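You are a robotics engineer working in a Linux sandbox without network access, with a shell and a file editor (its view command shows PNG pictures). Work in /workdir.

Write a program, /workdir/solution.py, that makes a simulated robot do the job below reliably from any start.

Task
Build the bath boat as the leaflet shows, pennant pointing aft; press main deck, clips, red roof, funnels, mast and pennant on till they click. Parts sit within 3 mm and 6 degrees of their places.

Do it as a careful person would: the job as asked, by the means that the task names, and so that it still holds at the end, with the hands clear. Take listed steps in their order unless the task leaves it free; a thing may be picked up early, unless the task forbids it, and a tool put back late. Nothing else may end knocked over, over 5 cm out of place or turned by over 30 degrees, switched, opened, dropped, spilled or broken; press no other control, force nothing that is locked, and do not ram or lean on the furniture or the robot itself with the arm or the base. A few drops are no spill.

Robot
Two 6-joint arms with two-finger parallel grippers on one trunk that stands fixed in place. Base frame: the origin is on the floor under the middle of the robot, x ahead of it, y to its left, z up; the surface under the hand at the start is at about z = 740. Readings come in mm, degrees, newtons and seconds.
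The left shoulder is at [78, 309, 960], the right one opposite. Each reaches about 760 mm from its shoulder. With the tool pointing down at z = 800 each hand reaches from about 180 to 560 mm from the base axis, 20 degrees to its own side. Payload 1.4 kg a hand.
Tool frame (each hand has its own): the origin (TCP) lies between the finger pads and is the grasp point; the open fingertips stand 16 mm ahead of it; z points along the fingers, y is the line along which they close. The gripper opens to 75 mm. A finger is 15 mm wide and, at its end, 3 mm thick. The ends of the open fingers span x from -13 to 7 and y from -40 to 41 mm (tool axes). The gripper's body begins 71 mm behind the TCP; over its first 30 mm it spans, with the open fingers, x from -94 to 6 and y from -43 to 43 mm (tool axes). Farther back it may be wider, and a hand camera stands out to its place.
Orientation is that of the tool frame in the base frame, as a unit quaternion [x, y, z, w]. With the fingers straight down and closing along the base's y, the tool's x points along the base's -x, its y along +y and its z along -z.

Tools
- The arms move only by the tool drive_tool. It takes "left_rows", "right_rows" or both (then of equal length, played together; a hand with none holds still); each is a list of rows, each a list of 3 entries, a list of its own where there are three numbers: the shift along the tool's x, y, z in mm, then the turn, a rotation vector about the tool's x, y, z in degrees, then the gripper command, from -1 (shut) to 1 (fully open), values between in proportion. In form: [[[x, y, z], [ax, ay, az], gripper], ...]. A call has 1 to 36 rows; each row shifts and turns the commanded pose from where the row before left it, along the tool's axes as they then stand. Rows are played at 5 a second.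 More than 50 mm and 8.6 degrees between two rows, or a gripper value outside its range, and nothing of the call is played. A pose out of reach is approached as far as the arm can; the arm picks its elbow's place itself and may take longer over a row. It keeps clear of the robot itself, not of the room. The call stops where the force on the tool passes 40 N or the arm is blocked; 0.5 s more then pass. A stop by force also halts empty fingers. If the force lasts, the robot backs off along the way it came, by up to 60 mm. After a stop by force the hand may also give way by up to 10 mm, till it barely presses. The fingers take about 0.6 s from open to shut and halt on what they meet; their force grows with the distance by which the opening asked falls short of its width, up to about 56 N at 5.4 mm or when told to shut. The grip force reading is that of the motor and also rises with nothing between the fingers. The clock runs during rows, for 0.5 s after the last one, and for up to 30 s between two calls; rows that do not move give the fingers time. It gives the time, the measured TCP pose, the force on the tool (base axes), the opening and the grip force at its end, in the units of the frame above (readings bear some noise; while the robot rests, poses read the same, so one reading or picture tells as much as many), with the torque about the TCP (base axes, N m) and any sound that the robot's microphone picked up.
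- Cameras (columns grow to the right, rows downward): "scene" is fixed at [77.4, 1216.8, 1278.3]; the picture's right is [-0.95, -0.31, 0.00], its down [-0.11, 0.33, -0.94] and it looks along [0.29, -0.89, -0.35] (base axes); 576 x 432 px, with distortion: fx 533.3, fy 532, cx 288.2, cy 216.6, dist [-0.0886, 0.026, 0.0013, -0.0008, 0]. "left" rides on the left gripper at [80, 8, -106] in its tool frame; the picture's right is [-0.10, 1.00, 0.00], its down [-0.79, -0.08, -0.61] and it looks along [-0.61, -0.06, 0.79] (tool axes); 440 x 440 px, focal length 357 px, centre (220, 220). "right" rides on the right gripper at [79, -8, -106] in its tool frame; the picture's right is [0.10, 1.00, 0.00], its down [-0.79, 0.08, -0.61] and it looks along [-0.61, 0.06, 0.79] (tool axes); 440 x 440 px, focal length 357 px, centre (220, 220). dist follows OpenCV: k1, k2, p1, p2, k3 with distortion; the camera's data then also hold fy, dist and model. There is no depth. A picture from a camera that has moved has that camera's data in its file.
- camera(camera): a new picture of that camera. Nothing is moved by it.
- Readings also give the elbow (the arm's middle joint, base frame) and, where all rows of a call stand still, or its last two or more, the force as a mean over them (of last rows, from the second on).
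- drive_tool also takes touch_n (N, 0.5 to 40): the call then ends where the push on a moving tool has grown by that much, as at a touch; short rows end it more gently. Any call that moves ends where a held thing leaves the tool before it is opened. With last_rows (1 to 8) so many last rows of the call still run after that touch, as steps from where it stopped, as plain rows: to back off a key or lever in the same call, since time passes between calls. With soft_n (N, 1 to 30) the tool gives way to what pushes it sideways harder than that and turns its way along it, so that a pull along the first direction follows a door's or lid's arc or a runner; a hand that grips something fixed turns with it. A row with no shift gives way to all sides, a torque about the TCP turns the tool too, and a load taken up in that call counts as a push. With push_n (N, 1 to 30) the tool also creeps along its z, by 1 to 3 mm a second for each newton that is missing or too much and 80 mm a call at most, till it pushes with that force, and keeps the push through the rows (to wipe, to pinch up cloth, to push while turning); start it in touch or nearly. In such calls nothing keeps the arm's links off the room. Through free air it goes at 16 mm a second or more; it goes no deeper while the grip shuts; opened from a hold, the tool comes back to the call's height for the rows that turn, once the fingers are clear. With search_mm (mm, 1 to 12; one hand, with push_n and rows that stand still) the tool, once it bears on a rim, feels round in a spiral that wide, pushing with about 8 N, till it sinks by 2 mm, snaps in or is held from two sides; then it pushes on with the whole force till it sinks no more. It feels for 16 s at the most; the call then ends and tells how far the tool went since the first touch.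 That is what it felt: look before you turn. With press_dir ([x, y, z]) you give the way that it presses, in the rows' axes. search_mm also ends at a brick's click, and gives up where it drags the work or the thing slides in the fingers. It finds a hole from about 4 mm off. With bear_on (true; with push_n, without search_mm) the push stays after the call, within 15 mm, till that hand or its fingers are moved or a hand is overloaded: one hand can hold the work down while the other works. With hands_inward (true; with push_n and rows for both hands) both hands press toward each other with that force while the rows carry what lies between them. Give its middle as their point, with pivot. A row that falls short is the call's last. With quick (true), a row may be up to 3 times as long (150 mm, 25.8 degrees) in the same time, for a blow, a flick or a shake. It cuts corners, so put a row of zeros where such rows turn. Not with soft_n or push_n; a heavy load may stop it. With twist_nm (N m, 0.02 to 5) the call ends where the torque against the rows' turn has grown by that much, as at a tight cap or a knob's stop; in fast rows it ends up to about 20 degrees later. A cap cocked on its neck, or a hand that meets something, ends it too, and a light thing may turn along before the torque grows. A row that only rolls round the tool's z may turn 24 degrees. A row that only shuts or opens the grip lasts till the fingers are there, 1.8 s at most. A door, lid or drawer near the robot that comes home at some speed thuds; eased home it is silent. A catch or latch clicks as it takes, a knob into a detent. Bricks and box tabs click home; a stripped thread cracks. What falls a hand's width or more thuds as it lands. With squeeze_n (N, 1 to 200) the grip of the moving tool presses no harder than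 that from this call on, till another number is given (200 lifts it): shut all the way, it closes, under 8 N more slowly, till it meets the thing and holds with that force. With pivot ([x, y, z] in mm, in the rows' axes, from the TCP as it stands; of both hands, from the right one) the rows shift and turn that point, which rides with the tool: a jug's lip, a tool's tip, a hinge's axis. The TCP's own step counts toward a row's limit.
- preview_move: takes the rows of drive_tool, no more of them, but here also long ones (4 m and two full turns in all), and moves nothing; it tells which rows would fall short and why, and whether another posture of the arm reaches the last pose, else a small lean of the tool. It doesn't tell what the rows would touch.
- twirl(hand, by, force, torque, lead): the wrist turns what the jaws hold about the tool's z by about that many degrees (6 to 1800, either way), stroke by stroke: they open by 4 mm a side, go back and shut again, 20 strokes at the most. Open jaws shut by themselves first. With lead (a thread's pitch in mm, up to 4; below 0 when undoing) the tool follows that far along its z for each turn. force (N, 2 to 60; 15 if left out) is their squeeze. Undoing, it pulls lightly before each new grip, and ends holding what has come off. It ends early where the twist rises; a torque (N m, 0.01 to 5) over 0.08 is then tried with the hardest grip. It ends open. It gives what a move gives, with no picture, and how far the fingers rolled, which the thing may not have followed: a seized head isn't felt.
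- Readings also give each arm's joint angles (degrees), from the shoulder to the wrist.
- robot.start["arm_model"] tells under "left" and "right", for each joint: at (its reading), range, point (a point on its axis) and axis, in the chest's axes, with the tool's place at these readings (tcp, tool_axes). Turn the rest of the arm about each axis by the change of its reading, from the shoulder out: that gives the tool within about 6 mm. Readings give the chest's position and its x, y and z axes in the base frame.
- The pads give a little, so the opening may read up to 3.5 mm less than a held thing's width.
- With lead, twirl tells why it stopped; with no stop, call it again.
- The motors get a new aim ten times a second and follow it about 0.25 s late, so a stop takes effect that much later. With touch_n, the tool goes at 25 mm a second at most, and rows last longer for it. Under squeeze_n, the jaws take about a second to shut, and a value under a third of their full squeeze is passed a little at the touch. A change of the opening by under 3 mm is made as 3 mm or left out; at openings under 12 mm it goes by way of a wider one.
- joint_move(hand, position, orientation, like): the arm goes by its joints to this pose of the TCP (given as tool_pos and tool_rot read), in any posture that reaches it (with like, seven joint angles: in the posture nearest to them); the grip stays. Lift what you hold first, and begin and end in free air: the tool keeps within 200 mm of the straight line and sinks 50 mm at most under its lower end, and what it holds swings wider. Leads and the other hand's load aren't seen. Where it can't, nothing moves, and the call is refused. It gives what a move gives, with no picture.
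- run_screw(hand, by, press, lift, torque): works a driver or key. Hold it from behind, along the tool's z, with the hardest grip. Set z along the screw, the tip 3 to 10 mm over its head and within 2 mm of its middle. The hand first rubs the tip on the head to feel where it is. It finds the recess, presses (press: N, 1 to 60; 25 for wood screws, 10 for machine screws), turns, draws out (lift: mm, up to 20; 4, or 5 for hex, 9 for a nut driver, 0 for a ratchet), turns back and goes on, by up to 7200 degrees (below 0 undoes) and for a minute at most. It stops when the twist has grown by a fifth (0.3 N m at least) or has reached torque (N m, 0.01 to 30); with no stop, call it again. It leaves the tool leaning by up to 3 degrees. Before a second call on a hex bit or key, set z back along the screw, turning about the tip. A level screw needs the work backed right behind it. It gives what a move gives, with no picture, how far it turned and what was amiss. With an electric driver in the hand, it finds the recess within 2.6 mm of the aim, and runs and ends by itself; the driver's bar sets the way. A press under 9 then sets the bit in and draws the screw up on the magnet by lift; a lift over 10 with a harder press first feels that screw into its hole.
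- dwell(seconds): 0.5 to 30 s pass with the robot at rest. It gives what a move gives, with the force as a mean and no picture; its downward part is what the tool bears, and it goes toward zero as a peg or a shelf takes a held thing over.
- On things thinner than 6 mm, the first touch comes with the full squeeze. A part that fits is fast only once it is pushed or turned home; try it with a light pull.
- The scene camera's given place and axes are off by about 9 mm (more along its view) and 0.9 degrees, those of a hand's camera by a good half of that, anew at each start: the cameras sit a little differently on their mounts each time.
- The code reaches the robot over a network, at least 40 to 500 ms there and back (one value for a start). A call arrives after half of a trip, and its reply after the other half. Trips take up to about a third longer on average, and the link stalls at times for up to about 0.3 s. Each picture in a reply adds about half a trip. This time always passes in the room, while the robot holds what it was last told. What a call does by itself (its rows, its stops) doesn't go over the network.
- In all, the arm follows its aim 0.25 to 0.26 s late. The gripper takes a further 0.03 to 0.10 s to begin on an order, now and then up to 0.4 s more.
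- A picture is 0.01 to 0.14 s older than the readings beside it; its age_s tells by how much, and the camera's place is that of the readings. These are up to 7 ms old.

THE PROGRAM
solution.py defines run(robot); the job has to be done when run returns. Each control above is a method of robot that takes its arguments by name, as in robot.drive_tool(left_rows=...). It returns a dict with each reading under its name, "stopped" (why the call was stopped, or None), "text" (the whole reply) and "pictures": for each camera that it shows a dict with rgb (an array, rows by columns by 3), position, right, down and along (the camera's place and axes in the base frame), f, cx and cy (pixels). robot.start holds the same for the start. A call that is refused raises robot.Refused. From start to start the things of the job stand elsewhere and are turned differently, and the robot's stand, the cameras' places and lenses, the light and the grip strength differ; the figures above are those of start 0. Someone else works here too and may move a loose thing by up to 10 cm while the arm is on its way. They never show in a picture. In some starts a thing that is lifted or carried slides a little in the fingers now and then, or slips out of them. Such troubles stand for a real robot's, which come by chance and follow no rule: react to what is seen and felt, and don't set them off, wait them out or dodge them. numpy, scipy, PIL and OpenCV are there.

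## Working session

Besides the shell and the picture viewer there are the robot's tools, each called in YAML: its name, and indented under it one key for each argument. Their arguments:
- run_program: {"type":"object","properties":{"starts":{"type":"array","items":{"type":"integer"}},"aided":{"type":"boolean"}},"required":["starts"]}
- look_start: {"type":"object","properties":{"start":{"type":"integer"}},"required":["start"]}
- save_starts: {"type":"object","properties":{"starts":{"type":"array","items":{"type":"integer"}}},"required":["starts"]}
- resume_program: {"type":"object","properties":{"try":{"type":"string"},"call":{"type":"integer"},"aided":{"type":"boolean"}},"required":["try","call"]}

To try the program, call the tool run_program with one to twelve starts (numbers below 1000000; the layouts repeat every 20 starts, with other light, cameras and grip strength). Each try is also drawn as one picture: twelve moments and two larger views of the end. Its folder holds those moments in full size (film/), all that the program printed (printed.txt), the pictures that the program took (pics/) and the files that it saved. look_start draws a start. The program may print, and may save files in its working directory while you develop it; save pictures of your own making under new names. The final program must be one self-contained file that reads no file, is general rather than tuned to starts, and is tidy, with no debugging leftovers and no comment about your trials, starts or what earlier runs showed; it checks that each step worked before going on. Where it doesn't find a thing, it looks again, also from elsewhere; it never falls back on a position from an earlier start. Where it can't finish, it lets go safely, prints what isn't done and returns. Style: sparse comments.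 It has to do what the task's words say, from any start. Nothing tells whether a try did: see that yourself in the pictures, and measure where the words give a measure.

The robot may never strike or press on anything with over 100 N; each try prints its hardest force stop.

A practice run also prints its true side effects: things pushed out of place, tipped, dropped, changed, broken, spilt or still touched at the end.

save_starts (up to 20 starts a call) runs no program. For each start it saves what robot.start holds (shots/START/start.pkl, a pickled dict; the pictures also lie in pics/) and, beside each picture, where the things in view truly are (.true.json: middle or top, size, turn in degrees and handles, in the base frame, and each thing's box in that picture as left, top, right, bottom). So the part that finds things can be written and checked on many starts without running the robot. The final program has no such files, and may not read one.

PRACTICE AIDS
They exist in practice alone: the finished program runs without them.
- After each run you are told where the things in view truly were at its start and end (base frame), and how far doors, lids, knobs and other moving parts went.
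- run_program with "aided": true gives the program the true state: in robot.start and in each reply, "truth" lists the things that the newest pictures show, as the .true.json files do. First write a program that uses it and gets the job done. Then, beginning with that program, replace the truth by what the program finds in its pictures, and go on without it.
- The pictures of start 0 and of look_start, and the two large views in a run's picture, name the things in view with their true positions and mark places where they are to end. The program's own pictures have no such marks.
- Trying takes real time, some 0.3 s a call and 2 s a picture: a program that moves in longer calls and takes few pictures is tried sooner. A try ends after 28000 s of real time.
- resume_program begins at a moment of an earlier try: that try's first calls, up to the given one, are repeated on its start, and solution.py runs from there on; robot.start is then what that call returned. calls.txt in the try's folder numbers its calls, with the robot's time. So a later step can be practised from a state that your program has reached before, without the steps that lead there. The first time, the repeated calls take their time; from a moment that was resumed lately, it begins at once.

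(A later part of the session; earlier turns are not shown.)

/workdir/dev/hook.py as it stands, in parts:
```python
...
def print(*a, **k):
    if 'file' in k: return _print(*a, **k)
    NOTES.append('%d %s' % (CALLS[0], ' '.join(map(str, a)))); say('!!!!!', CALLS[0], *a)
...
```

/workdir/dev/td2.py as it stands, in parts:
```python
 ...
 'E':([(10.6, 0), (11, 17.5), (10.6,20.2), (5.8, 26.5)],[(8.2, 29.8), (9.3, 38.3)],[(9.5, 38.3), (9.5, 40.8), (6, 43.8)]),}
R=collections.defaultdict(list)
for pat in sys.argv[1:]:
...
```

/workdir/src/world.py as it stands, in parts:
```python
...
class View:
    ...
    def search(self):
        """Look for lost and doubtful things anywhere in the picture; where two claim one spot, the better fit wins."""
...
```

```bash
cd /workdir; export OMP_NUM_THREADS=1; cat > dev/tn.py <<'E'
"""tn.py RUNS : probes per step over debug runs; lists the long searches"""
import sys,glob,re,collections,numpy as np
R=collections.defaultdict(list); long=[]
for pat in sys.argv[1:]:
    for f in sorted(glob.glob(f'/workdir/runs/{pat}*/debug.txt')):
        parts=re.split(r'^===== (.*?) call (\d+).*$',open(f).read(),flags=re.M)
        for name,body in zip(parts[1::3],parts[3::3]):
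            P=[]; fresh=False
            for l in body.split('\n'):
                m=re.search(r'rel \[(.*?)\]',l)
                if not m: continue
                v=[float(x) for x in m.group(1).split()[:3]]
                if 'LOOK' in l: fresh=not prevT
                elif ' T ' in l and fresh: P.append(v+[float(re.search(r'F\[(.*?)\]',l).group(1).split()[2])]); fresh=False
                prevT=' T ' in l
            if P: R[name].append(len(P))
            if len(P)>=3: long.append((f.split('/')[-2],name,' '.join('(%.1f %.1f %.1f F%d)'%tuple(p) for p in P[:7])))
prevT=False
for k,v in R.items(): print('%-17s mean %.2f max %d'%(k,np.mean(v),max(v)),end='; ')
print()
for l in long: print(*l)
E
sed -i 's/^R=collections/prevT=False\nR=collections/' dev/tn.py; python3 dev/tn.py 039 044 046 047 050
```

```text
motor             mean 1.00 max 1; ballast           mean 1.12 max 3; deck              mean 1.05 max 2; wheel             mean 1.00 max 1; port clip         mean 1.00 max 1; starboard clip    mean 1.00 max 1; cabin             mean 1.03 max 2; sun deck          mean 1.13 max 3; life ring         mean 1.00 max 1; wheelhouse        mean 1.11 max 3; roof              mean 1.05 max 2; orange sailor     mean 1.00 max 1; green sailor      mean 2.10 max 14; blue sailor       mean 1.24 max 4; mast              mean 1.00 max 1; port funnel       mean 1.32 max 6; starboard funnel  mean 1.05 max 3; pennant           mean 1.74 max 4; port crown        mean 1.08 max 2; starboard crown   mean 1.00 max 1; 
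039_start37 green sailor (-2.5 0.9 1.7 F3) (-2.4 1.9 2.1 F4) (-1.8 0.8 0.2 F1)
039_start37 port funnel (-0.3 -0.9 10.5 F11) (0.6 -0.8 10.2 F11) (0.8 -1.4 9.7 F15) (-1.5 0.6 6.0 F1)
039_start37 pennant (0.1 -0.2 10.7 F9) (-0.4 0.2 10.4 F10) (0.3 0.6 10.3 F9) (-2.1 1.1 8.2 F2)
039_start38 starboard funnel (-0.2 -0.7 8.2 F10) (-0.4 0.5 8.7 F9) (0.2 -0.4 5.4 F2)
039_start41 green sailor (-0.4 -0.8 2.2 F2) (-2.9 0.7 3.8 F7) (-0.4 -0.5 1.1 F1)
039_start42 green sailor (-2.1 0.4 2.1 F3) (-2.8 1.1 2.2 F4) (-2.0 0.6 1.4 F2)
039_start43 ballast (0.3 -0.0 4.2 F0) (0.3 1.7 6.3 F9) (0.7 -0.4 1.4 F0)
039_start43 pennant (-0.0 0.0 10.5 F12) (-0.1 -0.2 10.4 F9) (-0.3 -0.2 10.3 F9) (-2.6 0.2 8.0 F1)
046_start56 pennant (-0.9 0.2 8.9 F8) (-2.7 -0.5 8.8 F6) (-1.3 0.5 9.0 F4)
046_start63 green sailor (-1.4 -0.0 2.2 F3) (-2.2 0.9 3.2 F6) (-1.5 -0.1 1.3 F1)
046_start64 green sailor (-1.7 -0.0 2.7 F2) (-2.6 -0.4 1.9 F1) (-0.7 0.4 1.3 F1)
046_start66 port funnel (-0.8 0.8 8.1 F1) (-3.0 0.3 9.5 F10) (-0.3 0.7 5.1 F2)
046_start66 pennant (0.3 -0.9 10.7 F13) (-0.0 1.1 10.6 F11) (0.3 0.1 10.7 F10) (-2.9 1.5 6.2 F1)
046_start68 green sailor (-0.4 0.5 3.2 F4) (-2.2 0.0 3.2 F9) (-0.6 -0.7 1.3 F1)
047_start69 sun deck (1.4 1.5 6.0 F16) (1.0 -1.9 3.9 F1) (0.6 0.1 2.1 F2)
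047_start70 wheelhouse (-0.9 0.6 7.7 F7) (-0.1 1.7 7.0 F8) (0.0 1.2 3.8 F1)
047_start73 blue sailor (-1.2 -0.6 2.5 F1) (-2.7 0.5 3.3 F8) (-1.6 -0.3 2.1 F1) (-1.1 0.8 -0.1 F5)
047_start74 wheelhouse (-0.2 -0.0 6.3 F2) (0.0 2.2 7.8 F8) (0.2 0.0 5.1 F1)
047_start75 green sailor (0.1 -0.1 2.5 F3) (-2.9 1.8 3.8 F9) (0.2 -0.0 2.7 F6) (-1.9 0.2 3.2 F7) (-1.4 1.2 3.3 F8) (-0.4 -0.3 3.2 F2) (-2.8 1.2 3.9 F8)
047_start76 green sailor (-0.7 -0.4 3.3 F7) (-1.0 0.1 3.1 F6) (-0.3 -0.0 2.9 F7) (-1.0 -0.8 2.8 F5) (-0.6 1.3 3.7 F8) (-0.6 -1.5 2.7 F5) (-2.0 1.8 4.8 F9)
047_start76 blue sailor (-0.6 0.0 2.9 F4) (-1.9 -0.1 2.6 F8) (-0.6 -0.1 1.4 F1)
050_start77 port funnel (-0.8 -0.2 9.1 F8) (-0.5 -0.2 8.5 F10) (-0.9 0.2 8.8 F10) (-2.5 0.3 10.1 F11) (-1.3 0.1 9.2 F11) (0.6 -0.4 6.8 F1)
050_start79 pennant (-0.4 0.7 10.8 F10) (-0.3 -0.3 10.8 F9) (0.9 -0.8 10.3 F10) (-2.8 0.9 7.7 F2)
050_start83 green sailor (-0.3 0.3 3.2 F5) (-0.6 0.7 3.3 F9) (-0.5 -1.0 2.2 F2)
050_start84 port funnel (-1.5 -0.7 8.3 F1) (-3.1 0.1 9.8 F10) (-0.3 -0.6 6.2 F1)
```

```bash
cd /workdir; ls; ls runs | tail -30; wc -l src/*.py
```

```text
# Notes (dev only)
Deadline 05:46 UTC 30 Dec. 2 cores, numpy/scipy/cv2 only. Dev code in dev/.
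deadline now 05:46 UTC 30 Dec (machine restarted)
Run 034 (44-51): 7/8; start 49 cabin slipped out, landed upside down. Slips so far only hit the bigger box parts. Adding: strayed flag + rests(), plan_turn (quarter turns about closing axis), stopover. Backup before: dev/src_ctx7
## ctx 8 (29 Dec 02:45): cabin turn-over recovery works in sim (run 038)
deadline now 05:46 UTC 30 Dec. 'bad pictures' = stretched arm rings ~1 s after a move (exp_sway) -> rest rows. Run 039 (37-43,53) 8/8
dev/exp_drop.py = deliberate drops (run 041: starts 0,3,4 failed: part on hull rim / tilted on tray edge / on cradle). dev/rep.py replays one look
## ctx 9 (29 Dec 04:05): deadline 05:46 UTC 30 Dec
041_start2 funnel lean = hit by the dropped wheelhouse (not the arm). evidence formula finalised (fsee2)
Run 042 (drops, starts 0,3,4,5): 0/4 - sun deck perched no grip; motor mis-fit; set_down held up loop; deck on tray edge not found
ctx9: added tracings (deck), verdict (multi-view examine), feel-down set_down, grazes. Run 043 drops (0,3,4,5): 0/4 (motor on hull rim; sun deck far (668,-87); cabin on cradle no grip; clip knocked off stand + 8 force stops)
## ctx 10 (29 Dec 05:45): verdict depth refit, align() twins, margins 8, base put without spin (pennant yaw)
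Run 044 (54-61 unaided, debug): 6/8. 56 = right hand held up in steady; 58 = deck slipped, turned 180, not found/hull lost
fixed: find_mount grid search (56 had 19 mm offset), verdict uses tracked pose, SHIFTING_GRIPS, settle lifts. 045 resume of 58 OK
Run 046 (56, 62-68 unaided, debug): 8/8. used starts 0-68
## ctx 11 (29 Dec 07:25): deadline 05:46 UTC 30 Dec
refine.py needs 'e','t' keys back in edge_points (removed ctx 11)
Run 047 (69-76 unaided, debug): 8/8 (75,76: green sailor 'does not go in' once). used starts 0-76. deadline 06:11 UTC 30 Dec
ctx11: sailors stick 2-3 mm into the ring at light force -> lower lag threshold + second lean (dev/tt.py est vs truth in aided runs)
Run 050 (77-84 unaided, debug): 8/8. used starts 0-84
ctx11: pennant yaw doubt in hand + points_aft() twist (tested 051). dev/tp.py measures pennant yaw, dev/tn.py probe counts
dev
pics
runs
shots
solution.py
src
start0
044_start60
044_start61
045_start58
046_start56
046_start62
046_start63
046_start64
046_start65
046_start66
046_start67
046_start68
047_start69
047_start70
047_start71
047_start72
047_start73
047_start74
047_start75
047_start76
048_start75
049_start75
050_start77
050_start78
050_start79
050_start80
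050_start81
050_start82
050_start83
050_start84
051_start77
   104 src/geo.py
   589 src/job.py
    58 src/kin.py
   182 src/parts.py
   232 src/plan.py
   288 src/vis.py
   589 src/world.py
  2042 total
```

```bash
cd /workdir; cat dev/mk.py; cat dev/hook.py; cat dev/tidy.py
```

```text
"""mk.py [final] [stop=name] [resume=path] [exp=file] : builds ../solution.py"""
import sys,re
a=dict(x.split('=',1) if '=' in x else (x,1) for x in sys.argv[1:])
mods=['geo','vis','parts','kin','world','plan','job']
out=''
for m in mods:
    s=open(f'/workdir/src/{m}.py').read()
    s=re.sub(r'^from (%s) import \*\n'%'|'.join(mods),'',s,flags=re.M).strip('\n')
    out+=s+'\n\n\n'
out=out.rstrip('\n')+'\n'
if 'final' not in a:
    out+=f"\nSTOP_AT={a.get('stop')!r}\nRESUME={a.get('resume')!r}\nSAVE_WORLD={'save' in a}\n"+open('/workdir/dev/hook.py').read()
    out+='''
import sys as _sys, types as _types
_m = _types.ModuleType('solmod'); _m.__dict__.update(globals()); _sys.modules['solmod'] = _m
for _c in [v for v in list(globals().values()) if isinstance(v, type) and v.__module__ == Builder.__module__]: _c.__module__ = 'solmod'
Frame.__reduce__ = lambda s: 'TABLE_TOP'
Thing.__getstate__ = lambda s: {k: v for k, v in s.__dict__.items() if k != 'shape'}
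Thing.__setstate__ = lambda s, d: s.__dict__.update(d, shape=SHAPES[d['kind']])
'''
    if 'exp' in a: out+=open(a['exp']).read()
open('/workdir/solution.py','w').write(out)
compile(out,'solution.py','exec')

# ---- debug hooks (dev only)
import pickle, time as _time, traceback, os, sys, zlib
np.set_printoptions(precision=1, suppress=True, linewidth=200, sign=' ')
LOG = []; PUSH = []; NOTES = []
CALLS = [0]
_out = open('debug.txt', 'w')
def say(*a):
    print(*a, file=_out); _out.flush()
_print = print
def print(*a, **k):
    if 'file' in k: return _print(*a, **k)
    NOTES.append('%d %s' % (CALLS[0], ' '.join(map(str, a)))); say('!!!!!', CALLS[0], *a)
def _rel(b, hand):
    t = b.load(hand)
    st = getattr(b, 'dbg_step', None)
    if t and st and t.kind == st[1] and st[2] in b.named:
        T = inv(b.named[st[2]].pose @ at(*st[3])) @ t.pose
        if norm(T[:3, 3]) < 60:
            return 'rel %s' % np.r_[T[:3, 3], Rotation.from_matrix(T[:3, :3]).as_euler('zyx', degrees=True)[::-1]]
    return ''
TRUTH = []
class _Robot:
    def __init__(s, r): s.r = r; s.start = r.start; s.Refused = r.Refused
    def __getattr__(s, k):
        f = getattr(s.r, k)
        def g(**kw):
            CALLS[0] += 1
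            r = f(**kw)
            if r.get('truth') and k == 'camera': TRUTH.append((CALLS[0], r['truth']))
            if CALLS[0] == 3: say(list(r))
            if k == 'camera' and r.get('heard'): say(CALLS[0], 'heard at picture', r['heard'])
            if r.get('heard') and 'snap' not in r['heard']: NOTES.append('%d heard %s' % (CALLS[0], r['heard'][:60]))
            return r
        return g
_play, _look, _pic = Arms.play, Arms.look, Arms.picture
def play(self, hand, aims, grip=None, *a, **kw):
    p0 = hand.pose
    try:
        return _play(self, hand, aims, grip, *a, **kw)
    finally:
        r = self.reply; s = hand.side
        if hand in self.aims: PUSH.append((s, self.aims[hand], hand.read, r.get(s + '_mean force', r[s + '_contact_force']), r[s + '_wrist_torque'], CALLS[0]))
        say('%4d  %s d%s e%s F%s o%.1f %s %s %s %s' % (CALLS[0], s[0], (hand.pose[:3, 3] - p0[:3, 3]), (hand.read[:3, 3] - aims[-1][:3, 3]) if aims else '', np.array(r.get(s + '_mean force', r[s + '_contact_force'])).round().astype(int), r[s + '_opening'],
          'T' if kw.get('touching') else '', _rel(self, hand), 'stopped:' + r['stopped'][:150] if r['stopped'] else '', {k: v for k, v in r.items() if not k.startswith(('left', 'right', 'chest', 'text', 'time_s', 'stopped', 'pictures', 'truth')) or 'reach' in k} or ''))
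        if r['stopped']: NOTES.append('%d stop %s' % (CALLS[0], r['stopped'][:70]))
_log = open('log.pkl', 'wb')
def flush():
    if LOG and LOG[-1]: pickle.dump(LOG[-1], _log); _log.flush(); LOG[-1] = None
def picture(self, hand):
    p = _pic(self, hand); flush()
    LOG.append(dict(call=CALLS[0], side=hand.side, rgb=cv2.imencode('.png', p)[1], before=zlib.compress(pickle.dumps(self.world), 1)))
    return p
def look(self, hand, suspects=()):
    t0 = _time.process_time(); load = self.load(hand); l0 = load.local if load else None; w = self.world; n0 = len(LOG)
    lost = {t for t in w.things if not t.trust}; old = {t: t.pose for t in w.known()}
    v = _look(self, hand, suspects)
    LOG[-1].update(things={t.key: (t.kind, t.pose) for t in w.known()}, C=hand.pose @ hand.mount, mount=hand.mount, opening=hand.opening, seen={t.key: f.score for t, f in v.seen.items()}, missed=[t.key for t in v.missed],
                   step=getattr(self, 'dbg_step', None) and tuple(self.dbg_step), read=hand.read, held=[t.key for t in w.things if t.parent is hand], warmth=np.median(hand.warmth), suspects=[t.key for t in suspects])
    slip = untwist(inv(at(*FINGERTIP)) @ load.local @ inv(l0) @ at(*FINGERTIP)) if load and load.parent is hand else None
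    moved = ['%s%s' % (t.key, (t.pose - old[t])[:3, 3]) for t in v.seen if t in old and t.parent is TABLE_TOP and norm((t.pose - old[t])[:3, 3]) > 8]
    found = [t.key for t in lost if t.trust]; st = getattr(self, 'dbg_step', None)
    own = ['own%s' % untwist(inv(at(*st[3])) @ t.local) for t in suspects if t.placed and st]
    say('%4d LOOK#%d%s %s %s MISS%s %s %s %s %s %s %.1fs' % (CALLS[0], len(LOG) - 1, '+' * (len(LOG) - n0 - 1), hand.side[0], ' '.join('%s:%d' % (t.key.split()[0][:5], f.score * 100) for t, f in v.seen.items()), [t.key for t in v.missed],
        'slip%s' % slip if slip is not None and norm(slip) > 0.8 else '', _rel(self, hand), 'FOUND%s' % found if found else '', 'MOVED%s' % moved if moved else '', ' '.join(own), _time.process_time() - t0))
    if slip is not None and norm(slip) > 3: NOTES.append('%d slip %s %s' % (CALLS[0], load.kind, slip))
    if moved and CALLS[0] > 45: NOTES.append('%d moved %s' % (CALLS[0], moved))
    return v
Arms.play, Arms.look, Arms.picture = play, look, picture
_fit = Builder.fit_part
def fit_part(self, step, *a, **kw):
    if step[0] == STOP_AT: raise KeyboardInterrupt
    self.dbg_step = step
    pickle.dump({k: v for k, v in self.__dict__.items() if k != 'robot' and k != 'reply'} | {'reply': {k: v for k, v in self.reply.items() if k != 'pictures'}}, open('ck_%d.pkl' % CALLS[0], 'wb'))
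    say('=====', step[0], 'call', CALLS[0], 't', self.reply['time_s'])
    r = _fit(self, step, *a, **kw)
    if step[0] in self.named:
        e = untwist(inv(at(*step[3])) @ self.named[step[0]].local)
        say('   PLACED', step[0], e, 'click', self.clicked, 'hull', self.world.hull.pose[:3, 3], round(yaw_of(self.world.hull.pose), 1))
        if norm(e[:3]) > 2.4: NOTES.append('%d off %s %s' % (CALLS[0], step[0], e))
    return r
Builder.fit_part = fit_part
_plan = cheapest
Thing.fallen = False; Thing.laid_up = np.zeros(3); Builder.tried = []; Builder.troubles = 0; Grasp.stopover = False
def cheapest(world, thing, *a, **kw):
    t0 = _time.process_time(); g = _plan(world, thing, *a, **kw)
    if g: say('   grasp', thing.key, g.hand.side, 'yaw', round(yaw_of((thing.pose @ g.hold)[:3, :3] @ DOWN)), 'pitch', round(np.degrees(np.arcsin(-(thing.pose @ g.hold)[2, 0]))), '->', round(np.degrees(np.arcsin(-(g.goal @ g.hold)[2, 0]))), 'spin', g.spin, 'at', apply(g.hold, FINGERTIP), 'cost %.1f' % g.cost, 'thing', thing.pose[:3, 3], round(yaw_of(thing.pose), 1), 'down', -thing.pose[2, :3], *(('goal', g.goal[:3, 3], -g.goal[2, :3]) if tilt_of(thing.pose) > 45 else ()), '%.1fs' % (_time.process_time() - t0))
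    else: say('   grasp NONE', thing.key, thing.pose[:3, 3], -thing.pose[2, :3])
    return g
_verdict = verdict
def verdict(views, thing, spot):
    t0 = _time.process_time(); e, T = _verdict(views, thing, spot)
    say('   VERDICT', thing.key, len(views), 'views %.2f' % e, *((apply(T, thing.shape.centre), 'down', -T[2, :3], 'z', T[:3, 2]) if e else ()), '%.0fs' % (_time.process_time() - t0))
    return e, T
def run(robot):
    b = Builder.__new__(Builder) if RESUME else Builder(_Robot(robot)); b.robot = _Robot(robot); t0 = _time.time()
    try:
        if RESUME:
            b.__dict__.update(pickle.load(open(RESUME, 'rb'))); CALLS[0] = int(RESUME.split('_')[-1][:-4])
            b.note(robot.start if 'left_tool_rot' in robot.start else b.reply)
            experiment(b) if 'experiment' in globals() else b.assemble()
        else:
            b.build()
    except KeyboardInterrupt:
        pass
    except Exception:
        print(traceback.format_exc()[-700:])
    flush(); pickle.dump(PUSH, open('push.pkl', 'wb')); pickle.dump(TRUTH, open('truth.pkl', 'wb'))
    _print('\n'.join(n[:140] if 'File' not in n else n for n in (NOTES if len(NOTES) < 15 else NOTES[:7] + ['...'] + NOTES[-7:]))); _print('named', len(b.named), 'calls', CALLS[0], 'looks', len(LOG), 'real %.0f' % (_time.time() - t0), 'cpu %.0f' % _time.process_time())
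"""tidy.py : long lines and names that are defined but never used in the final build"""
import ast,re,collections
s=open('/workdir/solution.py').read(); t=ast.parse(s)
for i,l in enumerate(s.split('\n'),1):
    if len(l)>125: print(i,len(l),l.strip()[:80])
loads=collections.Counter([n.id for n in ast.walk(t) if isinstance(n,ast.Name) and isinstance(n.ctx,ast.Load)]+[n.attr for n in ast.walk(t) if isinstance(n,ast.Attribute) and isinstance(n.ctx,ast.Load)])
defs={n.name for n in ast.walk(t) if isinstance(n,(ast.FunctionDef,ast.ClassDef))}|{n.id for n in ast.walk(t) if isinstance(n,ast.Name) and isinstance(n.ctx,ast.Store)}|{n.attr for n in ast.walk(t) if isinstance(n,ast.Attribute) and isinstance(n.ctx,ast.Store)}|{a.asname or a.name for n in ast.walk(t) if isinstance(n,(ast.Import,ast.ImportFrom)) for a in n.names}
print('unused',[d for d in defs if not loads[d]])
for f in ast.walk(t):
    if isinstance(f,ast.FunctionDef):
        used={n.id for n in ast.walk(f) if isinstance(n,ast.Name) and isinstance(n.ctx,ast.Load)}
        un=[a.arg for a in f.args.args if a.arg not in used and a.arg!='self']+[n.id for n in ast.walk(f) if isinstance(n,ast.Name) and isinstance(n.ctx,ast.Store) and n.id not in used and n.id!='_']
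        if un: print(f.name,un)
print('keys',[k for k in set(re.findall(r"'(\w+)': ",s)) if len(re.findall(r"'%s'"%k,s))<2], len(s.split('\n')),'lines')
```

```bash
cd /workdir; cat src/job.py | sed -n 1,300p
```

```text
from plan import *

OPEN, SHUT = 1.0, -1.0
BERTH = at(355, 45, TABLE, -90)
SPRING = 0.11  # mm per newton by which an arm yields unseen by its readings
SURVEY = {'right': [(450, -330), (600, -330), (600, -190), (450, -190)],
          'left': [(450, 430), (600, 420), (600, 290), (450, 290), (520, 80)]}
FARTHER = [(380, -80), (560, -60), (680, -250), (520, -450), (330, -420), (300, -230),
           (620, 120), (680, 350), (540, 540), (340, 500), (310, 300), (380, 120),
           (240, 50), (240, 200), (240, -100), (260, 420), (260, -420)]


class Mishap(Exception):
    pass


def grip_for(opening):
    return float(np.clip(opening / 37.5 - 1, SHUT, OPEN))


def camera_pose(picture):
    axes = np.c_[picture['right'], picture['down'], picture['along']]
    return pose(Rotation.from_matrix(axes).as_matrix(), picture['position'])


def gap_between(A, B):
    """Distance of two poses, with a degree counted as two millimetres."""
    return norm(untwist(inv(A) @ B) * [1, 1, 1, 2, 2, 2])


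class Arms:
    """Moving the hands and looking with them."""

    def __init__(self, robot):
        self.robot, self.world = robot, World()
        self.hands = list(self.world.hands.values())
        self.grips = {hand: OPEN for hand in self.hands}
        self.aims, self.clicked, self.steadying, self.grasp = {}, False, None, None
        self.note(robot.start)
        for hand in self.hands:
            hand.mount = hand.given_mount = inv(hand.read) @ camera_pose(robot.start['pictures'][hand.side])

    def note(self, reply):
        self.reply = reply
        for hand in self.hands:
            R = Rotation.from_quat(reply[hand.side + '_tool_rot']).as_matrix()
            self.world.note(hand, pose(R, reply[hand.side + '_tool_pos']))
            hand.opening = reply[hand.side + '_opening']

    def load(self, hand):
        return next((thing for thing in self.world.things if thing.parent is hand), None)

    def other(self, hand):
        return self.hands[hand is self.hands[0]]

    def call(self, control, **arguments):
        try:
            reply = getattr(self.robot, control)(**arguments)
        except self.robot.Refused as refusal:
            raise Mishap(f'refused: {refusal}')
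        heard = reply.get('heard', '')
        if 'snap' in heard or 'pop' in heard:
            self.clicked = heard.rfind('snap') > heard.rfind('pop')
        return reply

    def play(self, hand, aims, grip=None, step=40, rest=0, touching=False):
        """Move through aims in straight lines, then stand still for some rows.

        In free air a move starts from the reading; after a touch it starts from where the arm was aimed."""
        grip = self.grips[hand] = self.grips[hand] if grip is None else grip
        rows, here = [], self.aims.pop(hand, hand.read)
        for aim in aims:
            move = untwist(inv(here) @ aim)
            n = int(max(norm(move[:3]) / step, norm(move[3:]) / 8)) + 1
            shift = move[:3] / n
            for _ in range(n):
                rows.append([shift.tolist(), (move[3:] / n).tolist(), grip])
                shift = shift @ twist(move / n)[:3, :3]
            here = aim
        calm = 4 * (not touching and gap_between(hand.read, here) > 5 and sways(hand.side, here))
        rows += [[[0, 0, 0], [0, 0, 0], grip]] * max(rest, calm, not rows)
        for k in range(0, len(rows), 36):
            self.note(self.call('drive_tool', **{hand.side + '_rows': rows[k:k + 36]}))
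            if self.load(hand) and hand.opening < 0.45 * self.grasp.reading - 0.5:
                self.lose(self.load(hand), 'slipped out of the fingers')
            if self.reply['stopped']:
                return False
        if touching:
            self.aims[hand] = here
        return True

    def drive(self, hand, path=(), *arguments, **options):
        return self.play(hand, [hand.reading_for(T) for T in path], *arguments, **options)

    def lose(self, thing, why):
        self.world.put(thing, TABLE_TOP, at(*thing.pose[:2, 3], TRAY, yaw_of(thing.pose)), LOOSE)
        thing.trust, thing.placed, thing.fallen, thing.laid_up = 0.0, False, True, np.zeros(3)
        raise Mishap(f'the {thing.kind} {why}')

    def push(self, hand):
        return self.reply.get(hand.side + '_mean force', self.reply[hand.side + '_contact_force'])[2]

    def settle(self, hand, target, point=FINGERTIP, tolerance=0.6):
        """Put right the last millimetres of a move; a hand that meets something stays a little higher, or backs off."""
        lifts = [1.5, 1.5]
        for _ in range(6):
            if self.push(hand) > 6 and lifts:
                target = raised(target, lifts.pop())
                self.drive(hand, [target])
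                continue
            miss = apply(target, point) - apply(hand.pose, point)
            if self.push(hand) > 8:
                break
            if norm(untwist(inv(hand.pose) @ target)[3:]) > 1.0:
                self.drive(hand, [target])
            elif norm(miss * [1, 1, 0.4]) > tolerance:
                self.drive(hand, [pose(p=0.7 * miss) @ hand.pose])
            else:
                break
        if self.push(hand) > 8 or gap_between(hand.pose, target) > 8:
            self.drive(hand, [raised(hand.pose, 30)], step=10)
            raise Mishap(f'the {hand.side} hand is held up')

    def unsteady(self):
        hand, self.steadying = self.steadying, None
        if hand:
            self.drive(hand, [raised(hand.pose, 45)], step=12)

    def travel(self, hand, goal):
        if hand is self.steadying:
            self.unsteady()
        load = self.load(hand)
        for _ in range(3):
            path = route(self.world, hand, goal, load)
            if not load and self.grips[hand] < OPEN and path[0][2, 3] > hand.pose[2, 3] + 20:
                self.drive(hand, path[:2])
                path = route(self.world, hand, goal)
            self.drive(hand, path, None if load else OPEN, 35 if load else 45)
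            if gap_between(hand.pose, goal) < 15:
                return
            self.drive(hand, rest=4)
        raise Mishap(f'the {hand.side} arm does not get to its goal')

    def hover(self, hand, T):
        """Go to where the hand is above a pose, and above all that stands round it."""
        self.travel(hand, above(hand, raised(T, 35), ceiling(self.world, [T]), self.load(hand)))

    def park(self, hand):
        spot = np.array([300, 1.25 * BASES[hand.side][1], 930])
        if norm(hand.pose[:3, 3] - spot) > 25:
            self.travel(hand, pose(facing(0, 5), spot))

    def picture(self, hand):
        picture = self.call('camera', camera=hand.side)['pictures'][hand.side]
        self.world.note(hand, camera_pose(picture) @ inv(hand.given_mount))
        return picture['rgb']

    def look(self, hand, suspects=()):
        """Update the world from a picture; one that lacks expected things is taken again."""
        for _ in range(2):
            view = View(self.world, hand, self.picture(hand))
            view.follow_all(suspects)
            if not any(thing.trust and thing.parent is TABLE_TOP for thing in view.missed):
                break
        view.rate()
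        view.search()
        return view

    def calibrate(self, hand):
        """Find the camera's place on the hand, if need be against several backgrounds."""
        fits = []
        for x, y in (300, 1), (320, 0.6), (260, 1.4):
            self.drive(hand, sweep(hand.side, hand.pose, pose(facing(0, -10), (x, y * BASES[hand.side][1], 900))))
            shots = []
            for grip in (SHUT, 0.0, OPEN):
                self.drive(hand, grip=grip, rest=1)
                shots.append((Picture(self.picture(hand)), hand.opening))
            fits.append(find_mount(hand.given_mount, shots))
            hand.mount, score = max(fits, key=lambda fit: fit[1])
            if score > FIRST_FIT:
                break

    def peer(self, hand, spot, distance=270, turn=0, suspects=()):
        """A view of a spot, if the hand is free and can get one."""
        T = None if self.load(hand) else viewpoint(self.world, hand, np.r_[spot, TRAY][:3], distance, turn)
        if T is None:
            return ()
        self.park(self.other(hand))
        with suppress(Mishap):
            self.travel(hand, T)
        return self.look(hand, suspects)

    def nearest(self, spot):
        return min(self.hands, key=lambda hand: (bool(self.load(hand)), norm(BASES[hand.side][:2] - spot[:2])))

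    def find(self, thing):
        """Look for a lost thing round the place where it was last, then over the whole table."""
        x, y = thing.centre[:2]
        near = [(x + dx, y + dy) for dx, dy in ((0, 0), (0, 80), (0, -80), (80, 0), (-80, 0))]
        rest = sorted(SURVEY['left'] + SURVEY['right'] + FARTHER, key=lambda spot: np.hypot(spot[0] - x, spot[1] - y))
        for k, spot in enumerate(near + near[:1] + rest):
            if thing.trust and (not thing.fallen or self.examine(thing)):
                return
            thing.fallen |= k == len(near) and thing is not self.world.hull
            self.peer(self.nearest(spot), spot)
        raise Mishap(f'the {thing.kind} is not to be seen')

    def examine(self, thing):
        """Settle how a fallen part lies, and whether it is there at all, by pictures from three sides."""
        hand, last, spot, views = self.nearest(thing.centre), thing.pose, thing.centre, []
        for looker, turn in (self.other(hand), 0), *product([hand], (50, -50, 0, 25, -25)):
            self.world.put(thing, TABLE_TOP, last, PERCHED)
            thing.trust = 1.0
            view = len(views) < 3 and self.peer(looker, spot, 210, turn)
            if view:
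                view.hand = copy(looker)
                views.append(view)
        evidence, T = verdict(views, thing, spot)
        if evidence < 0.25:
            thing.parent, thing.trust = None, 0.0
            return False
        self.world.put(thing, TABLE_TOP, T, (3, 3, 2, 3, 3, 3))
        thing.fallen, thing.trust = False, 1.0
        return True

    def watch(self, hand, thing, tolerance=18):
        """Look, and make sure that a thing is still where it was."""
        before = thing.pose
        view = self.look(hand, [thing] * (thing is not self.world.hull))
        if thing not in view and thing.parent is TABLE_TOP:
            thing.trust = 0.0
        if thing not in view or gap_between(before, thing.pose) > tolerance:
            raise Mishap(f'the {thing.kind} is not where it was')
        return view


class Builder(Arms):
    """The steps of the job."""

    def __init__(self, robot):
        super().__init__(robot)
        self.named, self.tried, self.troubles, self.flaws = {'hull': self.world.hull}, [], 0, []

    def place_for(self, step):
        return self.named[step.base].pose @ at(*step.place)

    def grip(self, thing, grasp):
        hand = grasp.hand

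        def tool(lift):
            T = thing.pose @ grasp.hold
            return pose(p=lift * unit(UP - T[:3, 1] * T[2, 1])) @ T

        self.park(self.other(hand))
        self.hover(hand, tool(0))
        if not grasp.stopover:
            self.watch(hand, thing)
        if grasp.stopover or hand.pose[2, 3] > tool(65)[2, 3]:
            self.drive(hand, [tool(45)], grip_for(grasp.opening), step=25)
            self.watch(hand, thing, 10)
        self.drive(hand, [tool(25)], grip_for(grasp.opening), step=20, rest=1)
        self.drive(hand, [tool(0)], step=12)
        self.look(hand, [thing] * (thing is not self.world.hull))
        if thing.trust and gap_between(hand.pose, tool(0)) < 12:
            self.settle(hand, tool(0), tolerance=1.0)
            self.drive(hand, grip=SHUT, rest=4)
        if not -4.5 < hand.opening - grasp.width < 2:
            self.let_go(hand, grasp)
            raise Mishap(f'the fingers missed the {thing.kind}')
        grasp.reading = hand.opening

    def let_go(self, hand, grasp):
        self.drive(hand, grip=grip_for(grasp.opening), rest=3, touching=True)
        self.drive(hand, [raised(hand.pose, 45)], step=15)

    def choose(self, thing, *plans, pressing=False):
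        """The best grasp of the first plan that has one."""
        for grasps in plans:
            grasp = cheapest(self.world, thing, grasps, self.tried, pressing)
            if grasp:
                self.tried.append(grasp)
                return grasp
        self.peer(self.nearest(thing.centre), thing.centre, 210, 20 * (-1) ** self.troubles, [thing])
        raise Mishap(f'there is no way to grip the {thing.kind}')

    def berth(self):
        """Draw the hull to where both hands can work on it, unless it is there."""
        world, hull = self.world, self.world.hull
        self.find(hull)
        off = untwist(inv(BERTH) @ hull.pose)
        if norm(off[:2] / [45, 28]) < 1 and abs(off[5]) < 10:
            return
        self.unsteady()
        grasp = self.choose(hull, grasps_to(BERTH, [h for h in self.hands if not self.load(h)], hull, GRIPS['hull']))
        hand = grasp.hand
        self.grip(hull, grasp)
        held = inv(hull.pose) @ hand.pose
        self.drive(hand, [raised(T @ held, 1) for T in (hull.pose, BERTH)], step=15, rest=1)
        T = hand.pose @ inv(held)
        world.put(hull, TABLE_TOP, at(*T[:2, 3], TABLE, yaw_of(T)), (5, 5, 0.3, 0.2, 0.2, 3))
```

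```bash
cd /workdir; cat src/job.py | sed -n 300,600p
```

```text
        world.put(hull, TABLE_TOP, at(*T[:2, 3], TABLE, yaw_of(T)), (5, 5, 0.3, 0.2, 0.2, 3))
        self.let_go(hand, grasp)
        self.hover(hand, hull.pose @ held)
        self.watch(hand, hull)
        if gap_between(BERTH, hull.pose) > 25:
            raise Mishap('the hull is not at its berth')

    def bear_on(self, hand, thing, point, R, depth):
        """Bring the shut fingertips down on a point of the boat: the pose at which they touch."""
        def tool(lift):
            return raised(pose(R, apply(thing.pose, point) - R @ FINGER_END), lift)

        self.hover(hand, tool(0))
        self.watch(hand, self.world.hull)
        self.drive(hand, [tool(10)], SHUT, step=15, rest=2)
        self.watch(hand, self.world.hull)
        self.settle(hand, tool(5), tolerance=0.9)
        self.drive(hand, [tool(-depth)], step=4, rest=2, touching=True)
        return tool(0)

    def steady(self, hand):
        """Hold the bow down, so that pressing on the stern's forks does not tip the boat."""
        if hand is not self.steadying:
            self.bear_on(hand, self.named['deck'], (65, 0, 4.3), facing(0, 5), 8)
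            self.steadying = hand

    def make_room(self, hand, step):
        (self.steady if step.kind == 'clip' else self.park)(self.other(hand))

    def take(self, thing, grasp):
        world, hand = self.world, grasp.hand
        self.grip(thing, grasp)
        if thing.kind == 'wheel' and not thing.handled:
            world.stands = apply(at(*thing.pose[:3, 3], yaw_of(thing.pose)), CRADLE.skin)
        local, point = inv(hand.pose) @ thing.pose, apply(grasp.hold, FINGERTIP)
        R = Rotation.align_vectors([[0, 1, 0]], [local[:3, :3] @ grasp.hold[:3, 1]])[0].as_matrix() @ local[:3, :3]
        world.put(thing, hand, hand.pose @ pose(R, apply(local, point) * [1, 0, 1] - R @ point),
                  (0.5, 0.3, 0.5, 0.8, 1.0, 0.8), hand.pose @ at(*FINGERTIP))
        self.grasp, thing.placed, thing.handled = grasp, False, True
        self.drive(hand, [raised(hand.pose, 30)], step=12)
        self.look(hand)

    def way_to_fetch(self, thing, step):
        """A grasp that serves to fit a part; where it lies badly for that, one that serves to lay it down better."""
        goal, spots, grips = self.place_for(step), free_spots(self.world, thing), GRIPS[thing.kind]
        spins = (0,) if step.kind in SYMMETRY or 'sailor' in step.kind else (0, 30, -30, 60, -60)
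        if tilt_of(thing.pose) > 45 and thing.kind in TURNING_GRIPS:
            plans = [grasps_to_turn(spots, self.hands, thing)]
        else:
            self.world.align(thing, goal)
            plans = [grasps_to(goal, self.hands, thing, grips, spins, step.clicks)]
            plans += [grasps_to(thing.shape.laid(rot('z', yaw_of(goal)), spot), self.hands, thing,
                                grips + SHIFTING_GRIPS.get(thing.kind, []), (0, 60, -60))
                      for spot in spots if self.troubles and norm(spot - thing.centre) > 50]
        grasp = self.choose(thing, *plans, pressing=step.clicks)
        grasp.stopover = norm((grasp.goal - goal)[:3, 3]) > 1
        return grasp

    def fetch(self, thing, step):
        thing.fallen |= thing.parent is TABLE_TOP and self.troubles % 2 and (thing.handled or self.troubles > 2)
        for _ in range(6):
            if not isinstance(thing.parent, Hand):
                self.find(thing)
                self.take(thing, self.way_to_fetch(thing, step))
            if not self.grasp.stopover:
                return
            self.set_down(thing)
        raise Mishap(f'the {thing.kind} keeps lying badly')

    def set_down(self, thing):
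        hand, shape = thing.parent, thing.shape
        places = [shape.laid(rot('z', yaw), spot) for spot in free_spots(self.world, thing) for yaw in (-90, 90, -45, -135)]
        place = self.grasp.goal if self.grasp.stopover else max(
            places, key=lambda T: min(margin(hand, T @ inv(thing.local)), 20))
        self.park(self.other(hand))
        self.hover(hand, place @ inv(thing.local))
        self.look(hand)
        self.drive(hand, [raised(place, 18) @ inv(thing.local)], step=15)
        self.look(hand)
        for lift in range(12, -12, -3):
            if self.push(hand) < 7:
                self.drive(hand, [raised(place, lift) @ inv(thing.local)], step=3, rest=2, touching=True)
        self.world.put(thing, TABLE_TOP, place, FALLEN)
        thing.fallen, thing.trust, thing.laid_up = True, 1.0, place[:3, 2]
        self.let_go(hand, self.grasp)

    def insert(self, thing, step):
        """Feel for the seat with light touches, press the part home if it clicks, and let go of it."""
        world, hand, spin = self.world, thing.parent, at(yaw=self.grasp.spin)

        def tool(lift):
            return raised(self.place_for(step) @ spin, lift) @ inv(thing.local)

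        def height():
            return thing.pose[2, 3] - self.place_for(step)[2, 3]

        def check():
            if thing not in self.watch(hand, world.hull) or margin(hand, tool(0)) < 2:
                self.set_down(thing)
                raise Mishap(f'the {step.name} is not held as it should be')

        def lean_on(seated):
            self.drive(hand, [raised(seated, -3)], step=4, rest=2, touching=True)
            if not step.clicks and height() > 1.5 and self.push(hand) < 10:
                self.drive(hand, [raised(seated, -6)], step=4, rest=2, touching=True)
            self.look(hand)
            return seated

        def centre():
            """Slide a clip along its slot to the middle, where it can click."""
            for tries_left in (2, 1, 0):
                self.settle(hand, tool(2.6), thing.local[:3, 3], 0.7)
                seated = lean_on(raised(hand.pose, -height()))
                if self.clicked or not tries_left or -0.6 < (inv(self.place_for(step)) @ thing.pose)[1, 3] < 1.3:
                    return seated
                self.drive(hand, [raised(seated, 4)], step=3, rest=1)

        self.make_room(hand, step)
        self.hover(hand, tool(step.depth))
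        check()
        if height() > step.depth + 40:
            self.drive(hand, [tool(step.depth + 20)], step=20)
            check()
        # The wheel has end play, so a clip goes down outboard of it.
        aside = pose(p=world.hull.pose[:3, 1] * 2.5 * np.sign(step.place[1]) * (step.kind == 'clip'))
        probe, lags = max(step.depth - 6, -3), []
        self.drive(hand, [aside @ tool(step.depth + 4.5)], step=10)
        self.clicked = False
        for _ in range(14):
            check()
            shift = aside @ pose(p=next_try(thing.pose[:3, 3] - (hand.pose @ hand.mount)[:3, 3], lags))
            self.settle(hand, shift @ tool(step.depth + 2.2), thing.local[:3, 3], 0.5)
            seated, idle = raised(hand.pose, -height()), self.push(hand)
            self.drive(hand, [raised(seated, probe)], step=3, rest=2, touching=True)
            lags.append(step.depth - height() - SPRING * (self.push(hand) - idle))
            if self.clicked or lags[-1] > min(step.depth - 3.6, 3):
                seated = centre() if step.kind == 'clip' and not self.clicked else lean_on(seated)
                if self.clicked or height() < min(step.depth - 2, 4.5 if step.clicks else 2.5):
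                    break
            self.drive(hand, [shift @ tool(step.depth + 7)], step=5)
        else:
            self.set_down(thing)
            raise Mishap(f'the {step.name} does not go in')
        if step.clicks:
            self.press(hand, seated, self.place_for(step)[:3, 3], 6.5 if step.kind in SHOULDERED else 3.2)
        eased = raised(hand.read, SPRING * self.push(hand) - (0.7 if step.clicks else 1.4))
        self.play(hand, [eased], step=5, rest=1, touching=True)
        world.put(thing, self.named[step.base], self.place_for(step), (0.7, 0.7, 1, 0.7, 0.7, 1))
        thing.placed = True
        world.doubt(world.hull, (1.5, 1.5, 0, 0, 0, 1))
        self.let_go(hand, self.grasp)
        self.hover(hand, seated)

    def press(self, hand, seated, point, slide):
        """Push harder and harder till it clicks or slides, aiming so that the soft wrist keeps its place."""
        def tip():
            return apply(hand.read, FINGERTIP) + SPRING * self.push(hand) * UP

        read, first, sideways = hand.reading_for(seated), tip(), np.zeros(3)
        point = apply(read @ inv(seated), point)
        for force in range(10, 54, 4):
            if self.clicked or self.push(hand) > 33 or tip()[2] < first[2] - slide:
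                break
            sideways = np.clip(sideways + [0.22, 0.22, 0] * (first - tip()), -2, 2)
            aims = [straining(hand.side, read, point, force, share, sideways) for share in (0.7, 0.35, 0)]
            aim = next((T for T in aims if posture(hand.side, T)[2] > 1), aims[-1])
            if not self.play(hand, [aim], step=4, rest=2, touching=True):
                break

    def tamp(self, thing, step):
        """Press on the top of a part that slid in the fingers before it clicked."""
        top = thing.shape.V[:, 2].max()
        spots = [(np.array([x, y / 2, top]), 0, AROUND) for (x, y, _), _, _ in GRIPS[thing.kind][:3]]
        hands = [self.grasp.hand] if step.kind == 'clip' else self.hands
        way = cheapest(self.world, thing, grasps_to(thing.pose, hands, thing, spots, pressing=True), pressing=True)
        if way is None:
            raise Mishap(f'there is no way to press on the {step.name}')
        hand = way.hand
        self.make_room(hand, step)
        T = self.bear_on(hand, thing, apply(way.hold, FINGER_END), (thing.pose @ way.hold)[:3, :3], 3)
        self.press(hand, T, apply(T, FINGER_END), 4)
        self.drive(hand, [raised(T, 3), raised(T, 40)], step=8)
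        self.world.doubt(thing, (0.5, 0.5, 1, 0.7, 0.7, 1))
        self.world.doubt(self.world.hull, (1.5, 1.5, 0, 0, 0, 1))
        self.hover(hand, T)
        return hand

    def sits(self, thing, step, slack=1.0):
        T = inv(self.place_for(step)) @ thing.pose
        turn = wrap(yaw_of(T), SYMMETRY.get(step.kind, 1))
        tilt = np.degrees(abs(T[2, 1])) if step.kind == 'wheel' else tilt_of(T)
        return max(norm(apply(T, thing.shape.centre) - thing.shape.centre) / 2.8, np.hypot(turn, tilt) / 5) < slack

    def inspect(self, thing, step, hand, slack=1.0):
        """Whether a part sits at its place; where the first picture leaves doubt, it is seen from other sides."""
        sightings = thing in self.look(hand, [thing])
        for looker, turn in (hand, 0), (self.other(hand), 0), (hand, 35), (self.other(hand), -35):
            if sightings > 2 or sightings and self.sits(thing, step, slack):
                break
            sightings += thing in self.peer(looker, thing.centre, 200, turn, [thing])
        if not sightings:
            self.lose(thing, 'is not on the boat')
        return self.sits(thing, step, slack)

    def points_aft(self, thing, step):
        """Check the pennant's direction; while it is off, twist it on the mast."""
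        hand = self.grasp.hand
        for tries_left in (3, 2, 1, 0):
            with suppress(Mishap):
                self.world.doubt(thing, (0, 0, 0, 0, 0, 5))
                if thing in self.look(hand, [thing]) or thing in self.peer(hand, thing.centre, 200, 0, [thing]):
                    if abs(yaw_of(inv(self.place_for(step)) @ thing.pose)) < 4:
                        return True
                    if tries_left:
                        self.grip(thing, self.grasp)
                        self.drive(hand, [self.place_for(step) @ inv(thing.pose) @ hand.pose], rest=2)
                        self.world.put(thing, thing.parent, self.place_for(step), (0.7, 0.7, 1, 0.7, 0.7, 1))
                        self.let_go(hand, self.grasp)
                        self.hover(hand, thing.pose @ self.grasp.hold)
        return False

    def fit_part(self, step):
        self.berth()
        spare = [thing for thing in self.world.things if thing.kind == step.kind and thing not in self.named.values()]
        thing = max(spare, key=lambda thing: (isinstance(thing.parent, (Hand, Thing)), thing.trust))
        self.fetch(thing, step)
        hand = thing.parent
        self.insert(thing, step)
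        if step.clicks and not self.clicked and self.inspect(thing, step, hand, 2):
            hand = self.tamp(thing, step)
        if step.clicks and self.clicked:
            self.look(hand)
        elif not self.inspect(thing, step, hand, 1 if self.troubles < 2 else 1.4) or step.clicks:
            raise Mishap(f'the {step.name} is not home')
        self.named[step.name] = thing
        if step.kind == 'pennant' and not self.points_aft(thing, step):
            self.flaws.append('the pennant does not point aft')

    def persist(self, action, *arguments):
        self.tried = []
        for self.troubles in range(7):
            try:
                action(*arguments)
                return True
            except (Mishap, np.linalg.LinAlgError) as mishap:
                print('Trouble:', mishap)
                self.unsteady()
        return False

    def survey(self):
        for side, spots in SURVEY.items():
            for spot in spots:
                self.peer(self.world.hands[side], spot)

    def clear_hands(self):
        for hand in self.hands:
            if self.load(hand):
                self.set_down(self.load(hand))
            self.park(hand)

    def review(self):
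        """Look the boat over; a loose part that has left its place counts as not fitted."""
        loose = [step for step in STEPS if step.kind in LOOSE_ON_TOP and step.name in self.named]
        views = [self.peer(hand, self.world.hull.centre + 30 * UP, 240) for hand in self.hands]
        for step in loose:
            thing = self.named.pop(step.name)
            seen = any(thing in view for view in views)
            if seen and self.sits(thing, step) or self.inspect(thing, step, self.nearest(thing.centre)):
                self.named[step.name] = thing

    def assemble(self):
        for _ in range(3):
            if not all(step.name in self.named or self.persist(self.fit_part, step) for step in STEPS):
                break
            self.persist(self.review)
            if len(self.named) > len(STEPS):
                break
        self.persist(self.clear_hands)
        undone = self.flaws + [f'the {step.name} is not fitted' for step in STEPS if step.name not in self.named]
        print('Not done: ' + ', '.join(undone) if undone else 'The boat is built.')

    def build(self):
        for hand in self.hands:
            self.persist(self.calibrate, hand)
        self.persist(self.survey)
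        self.assemble()


def run(robot):
    Builder(robot).build()
```

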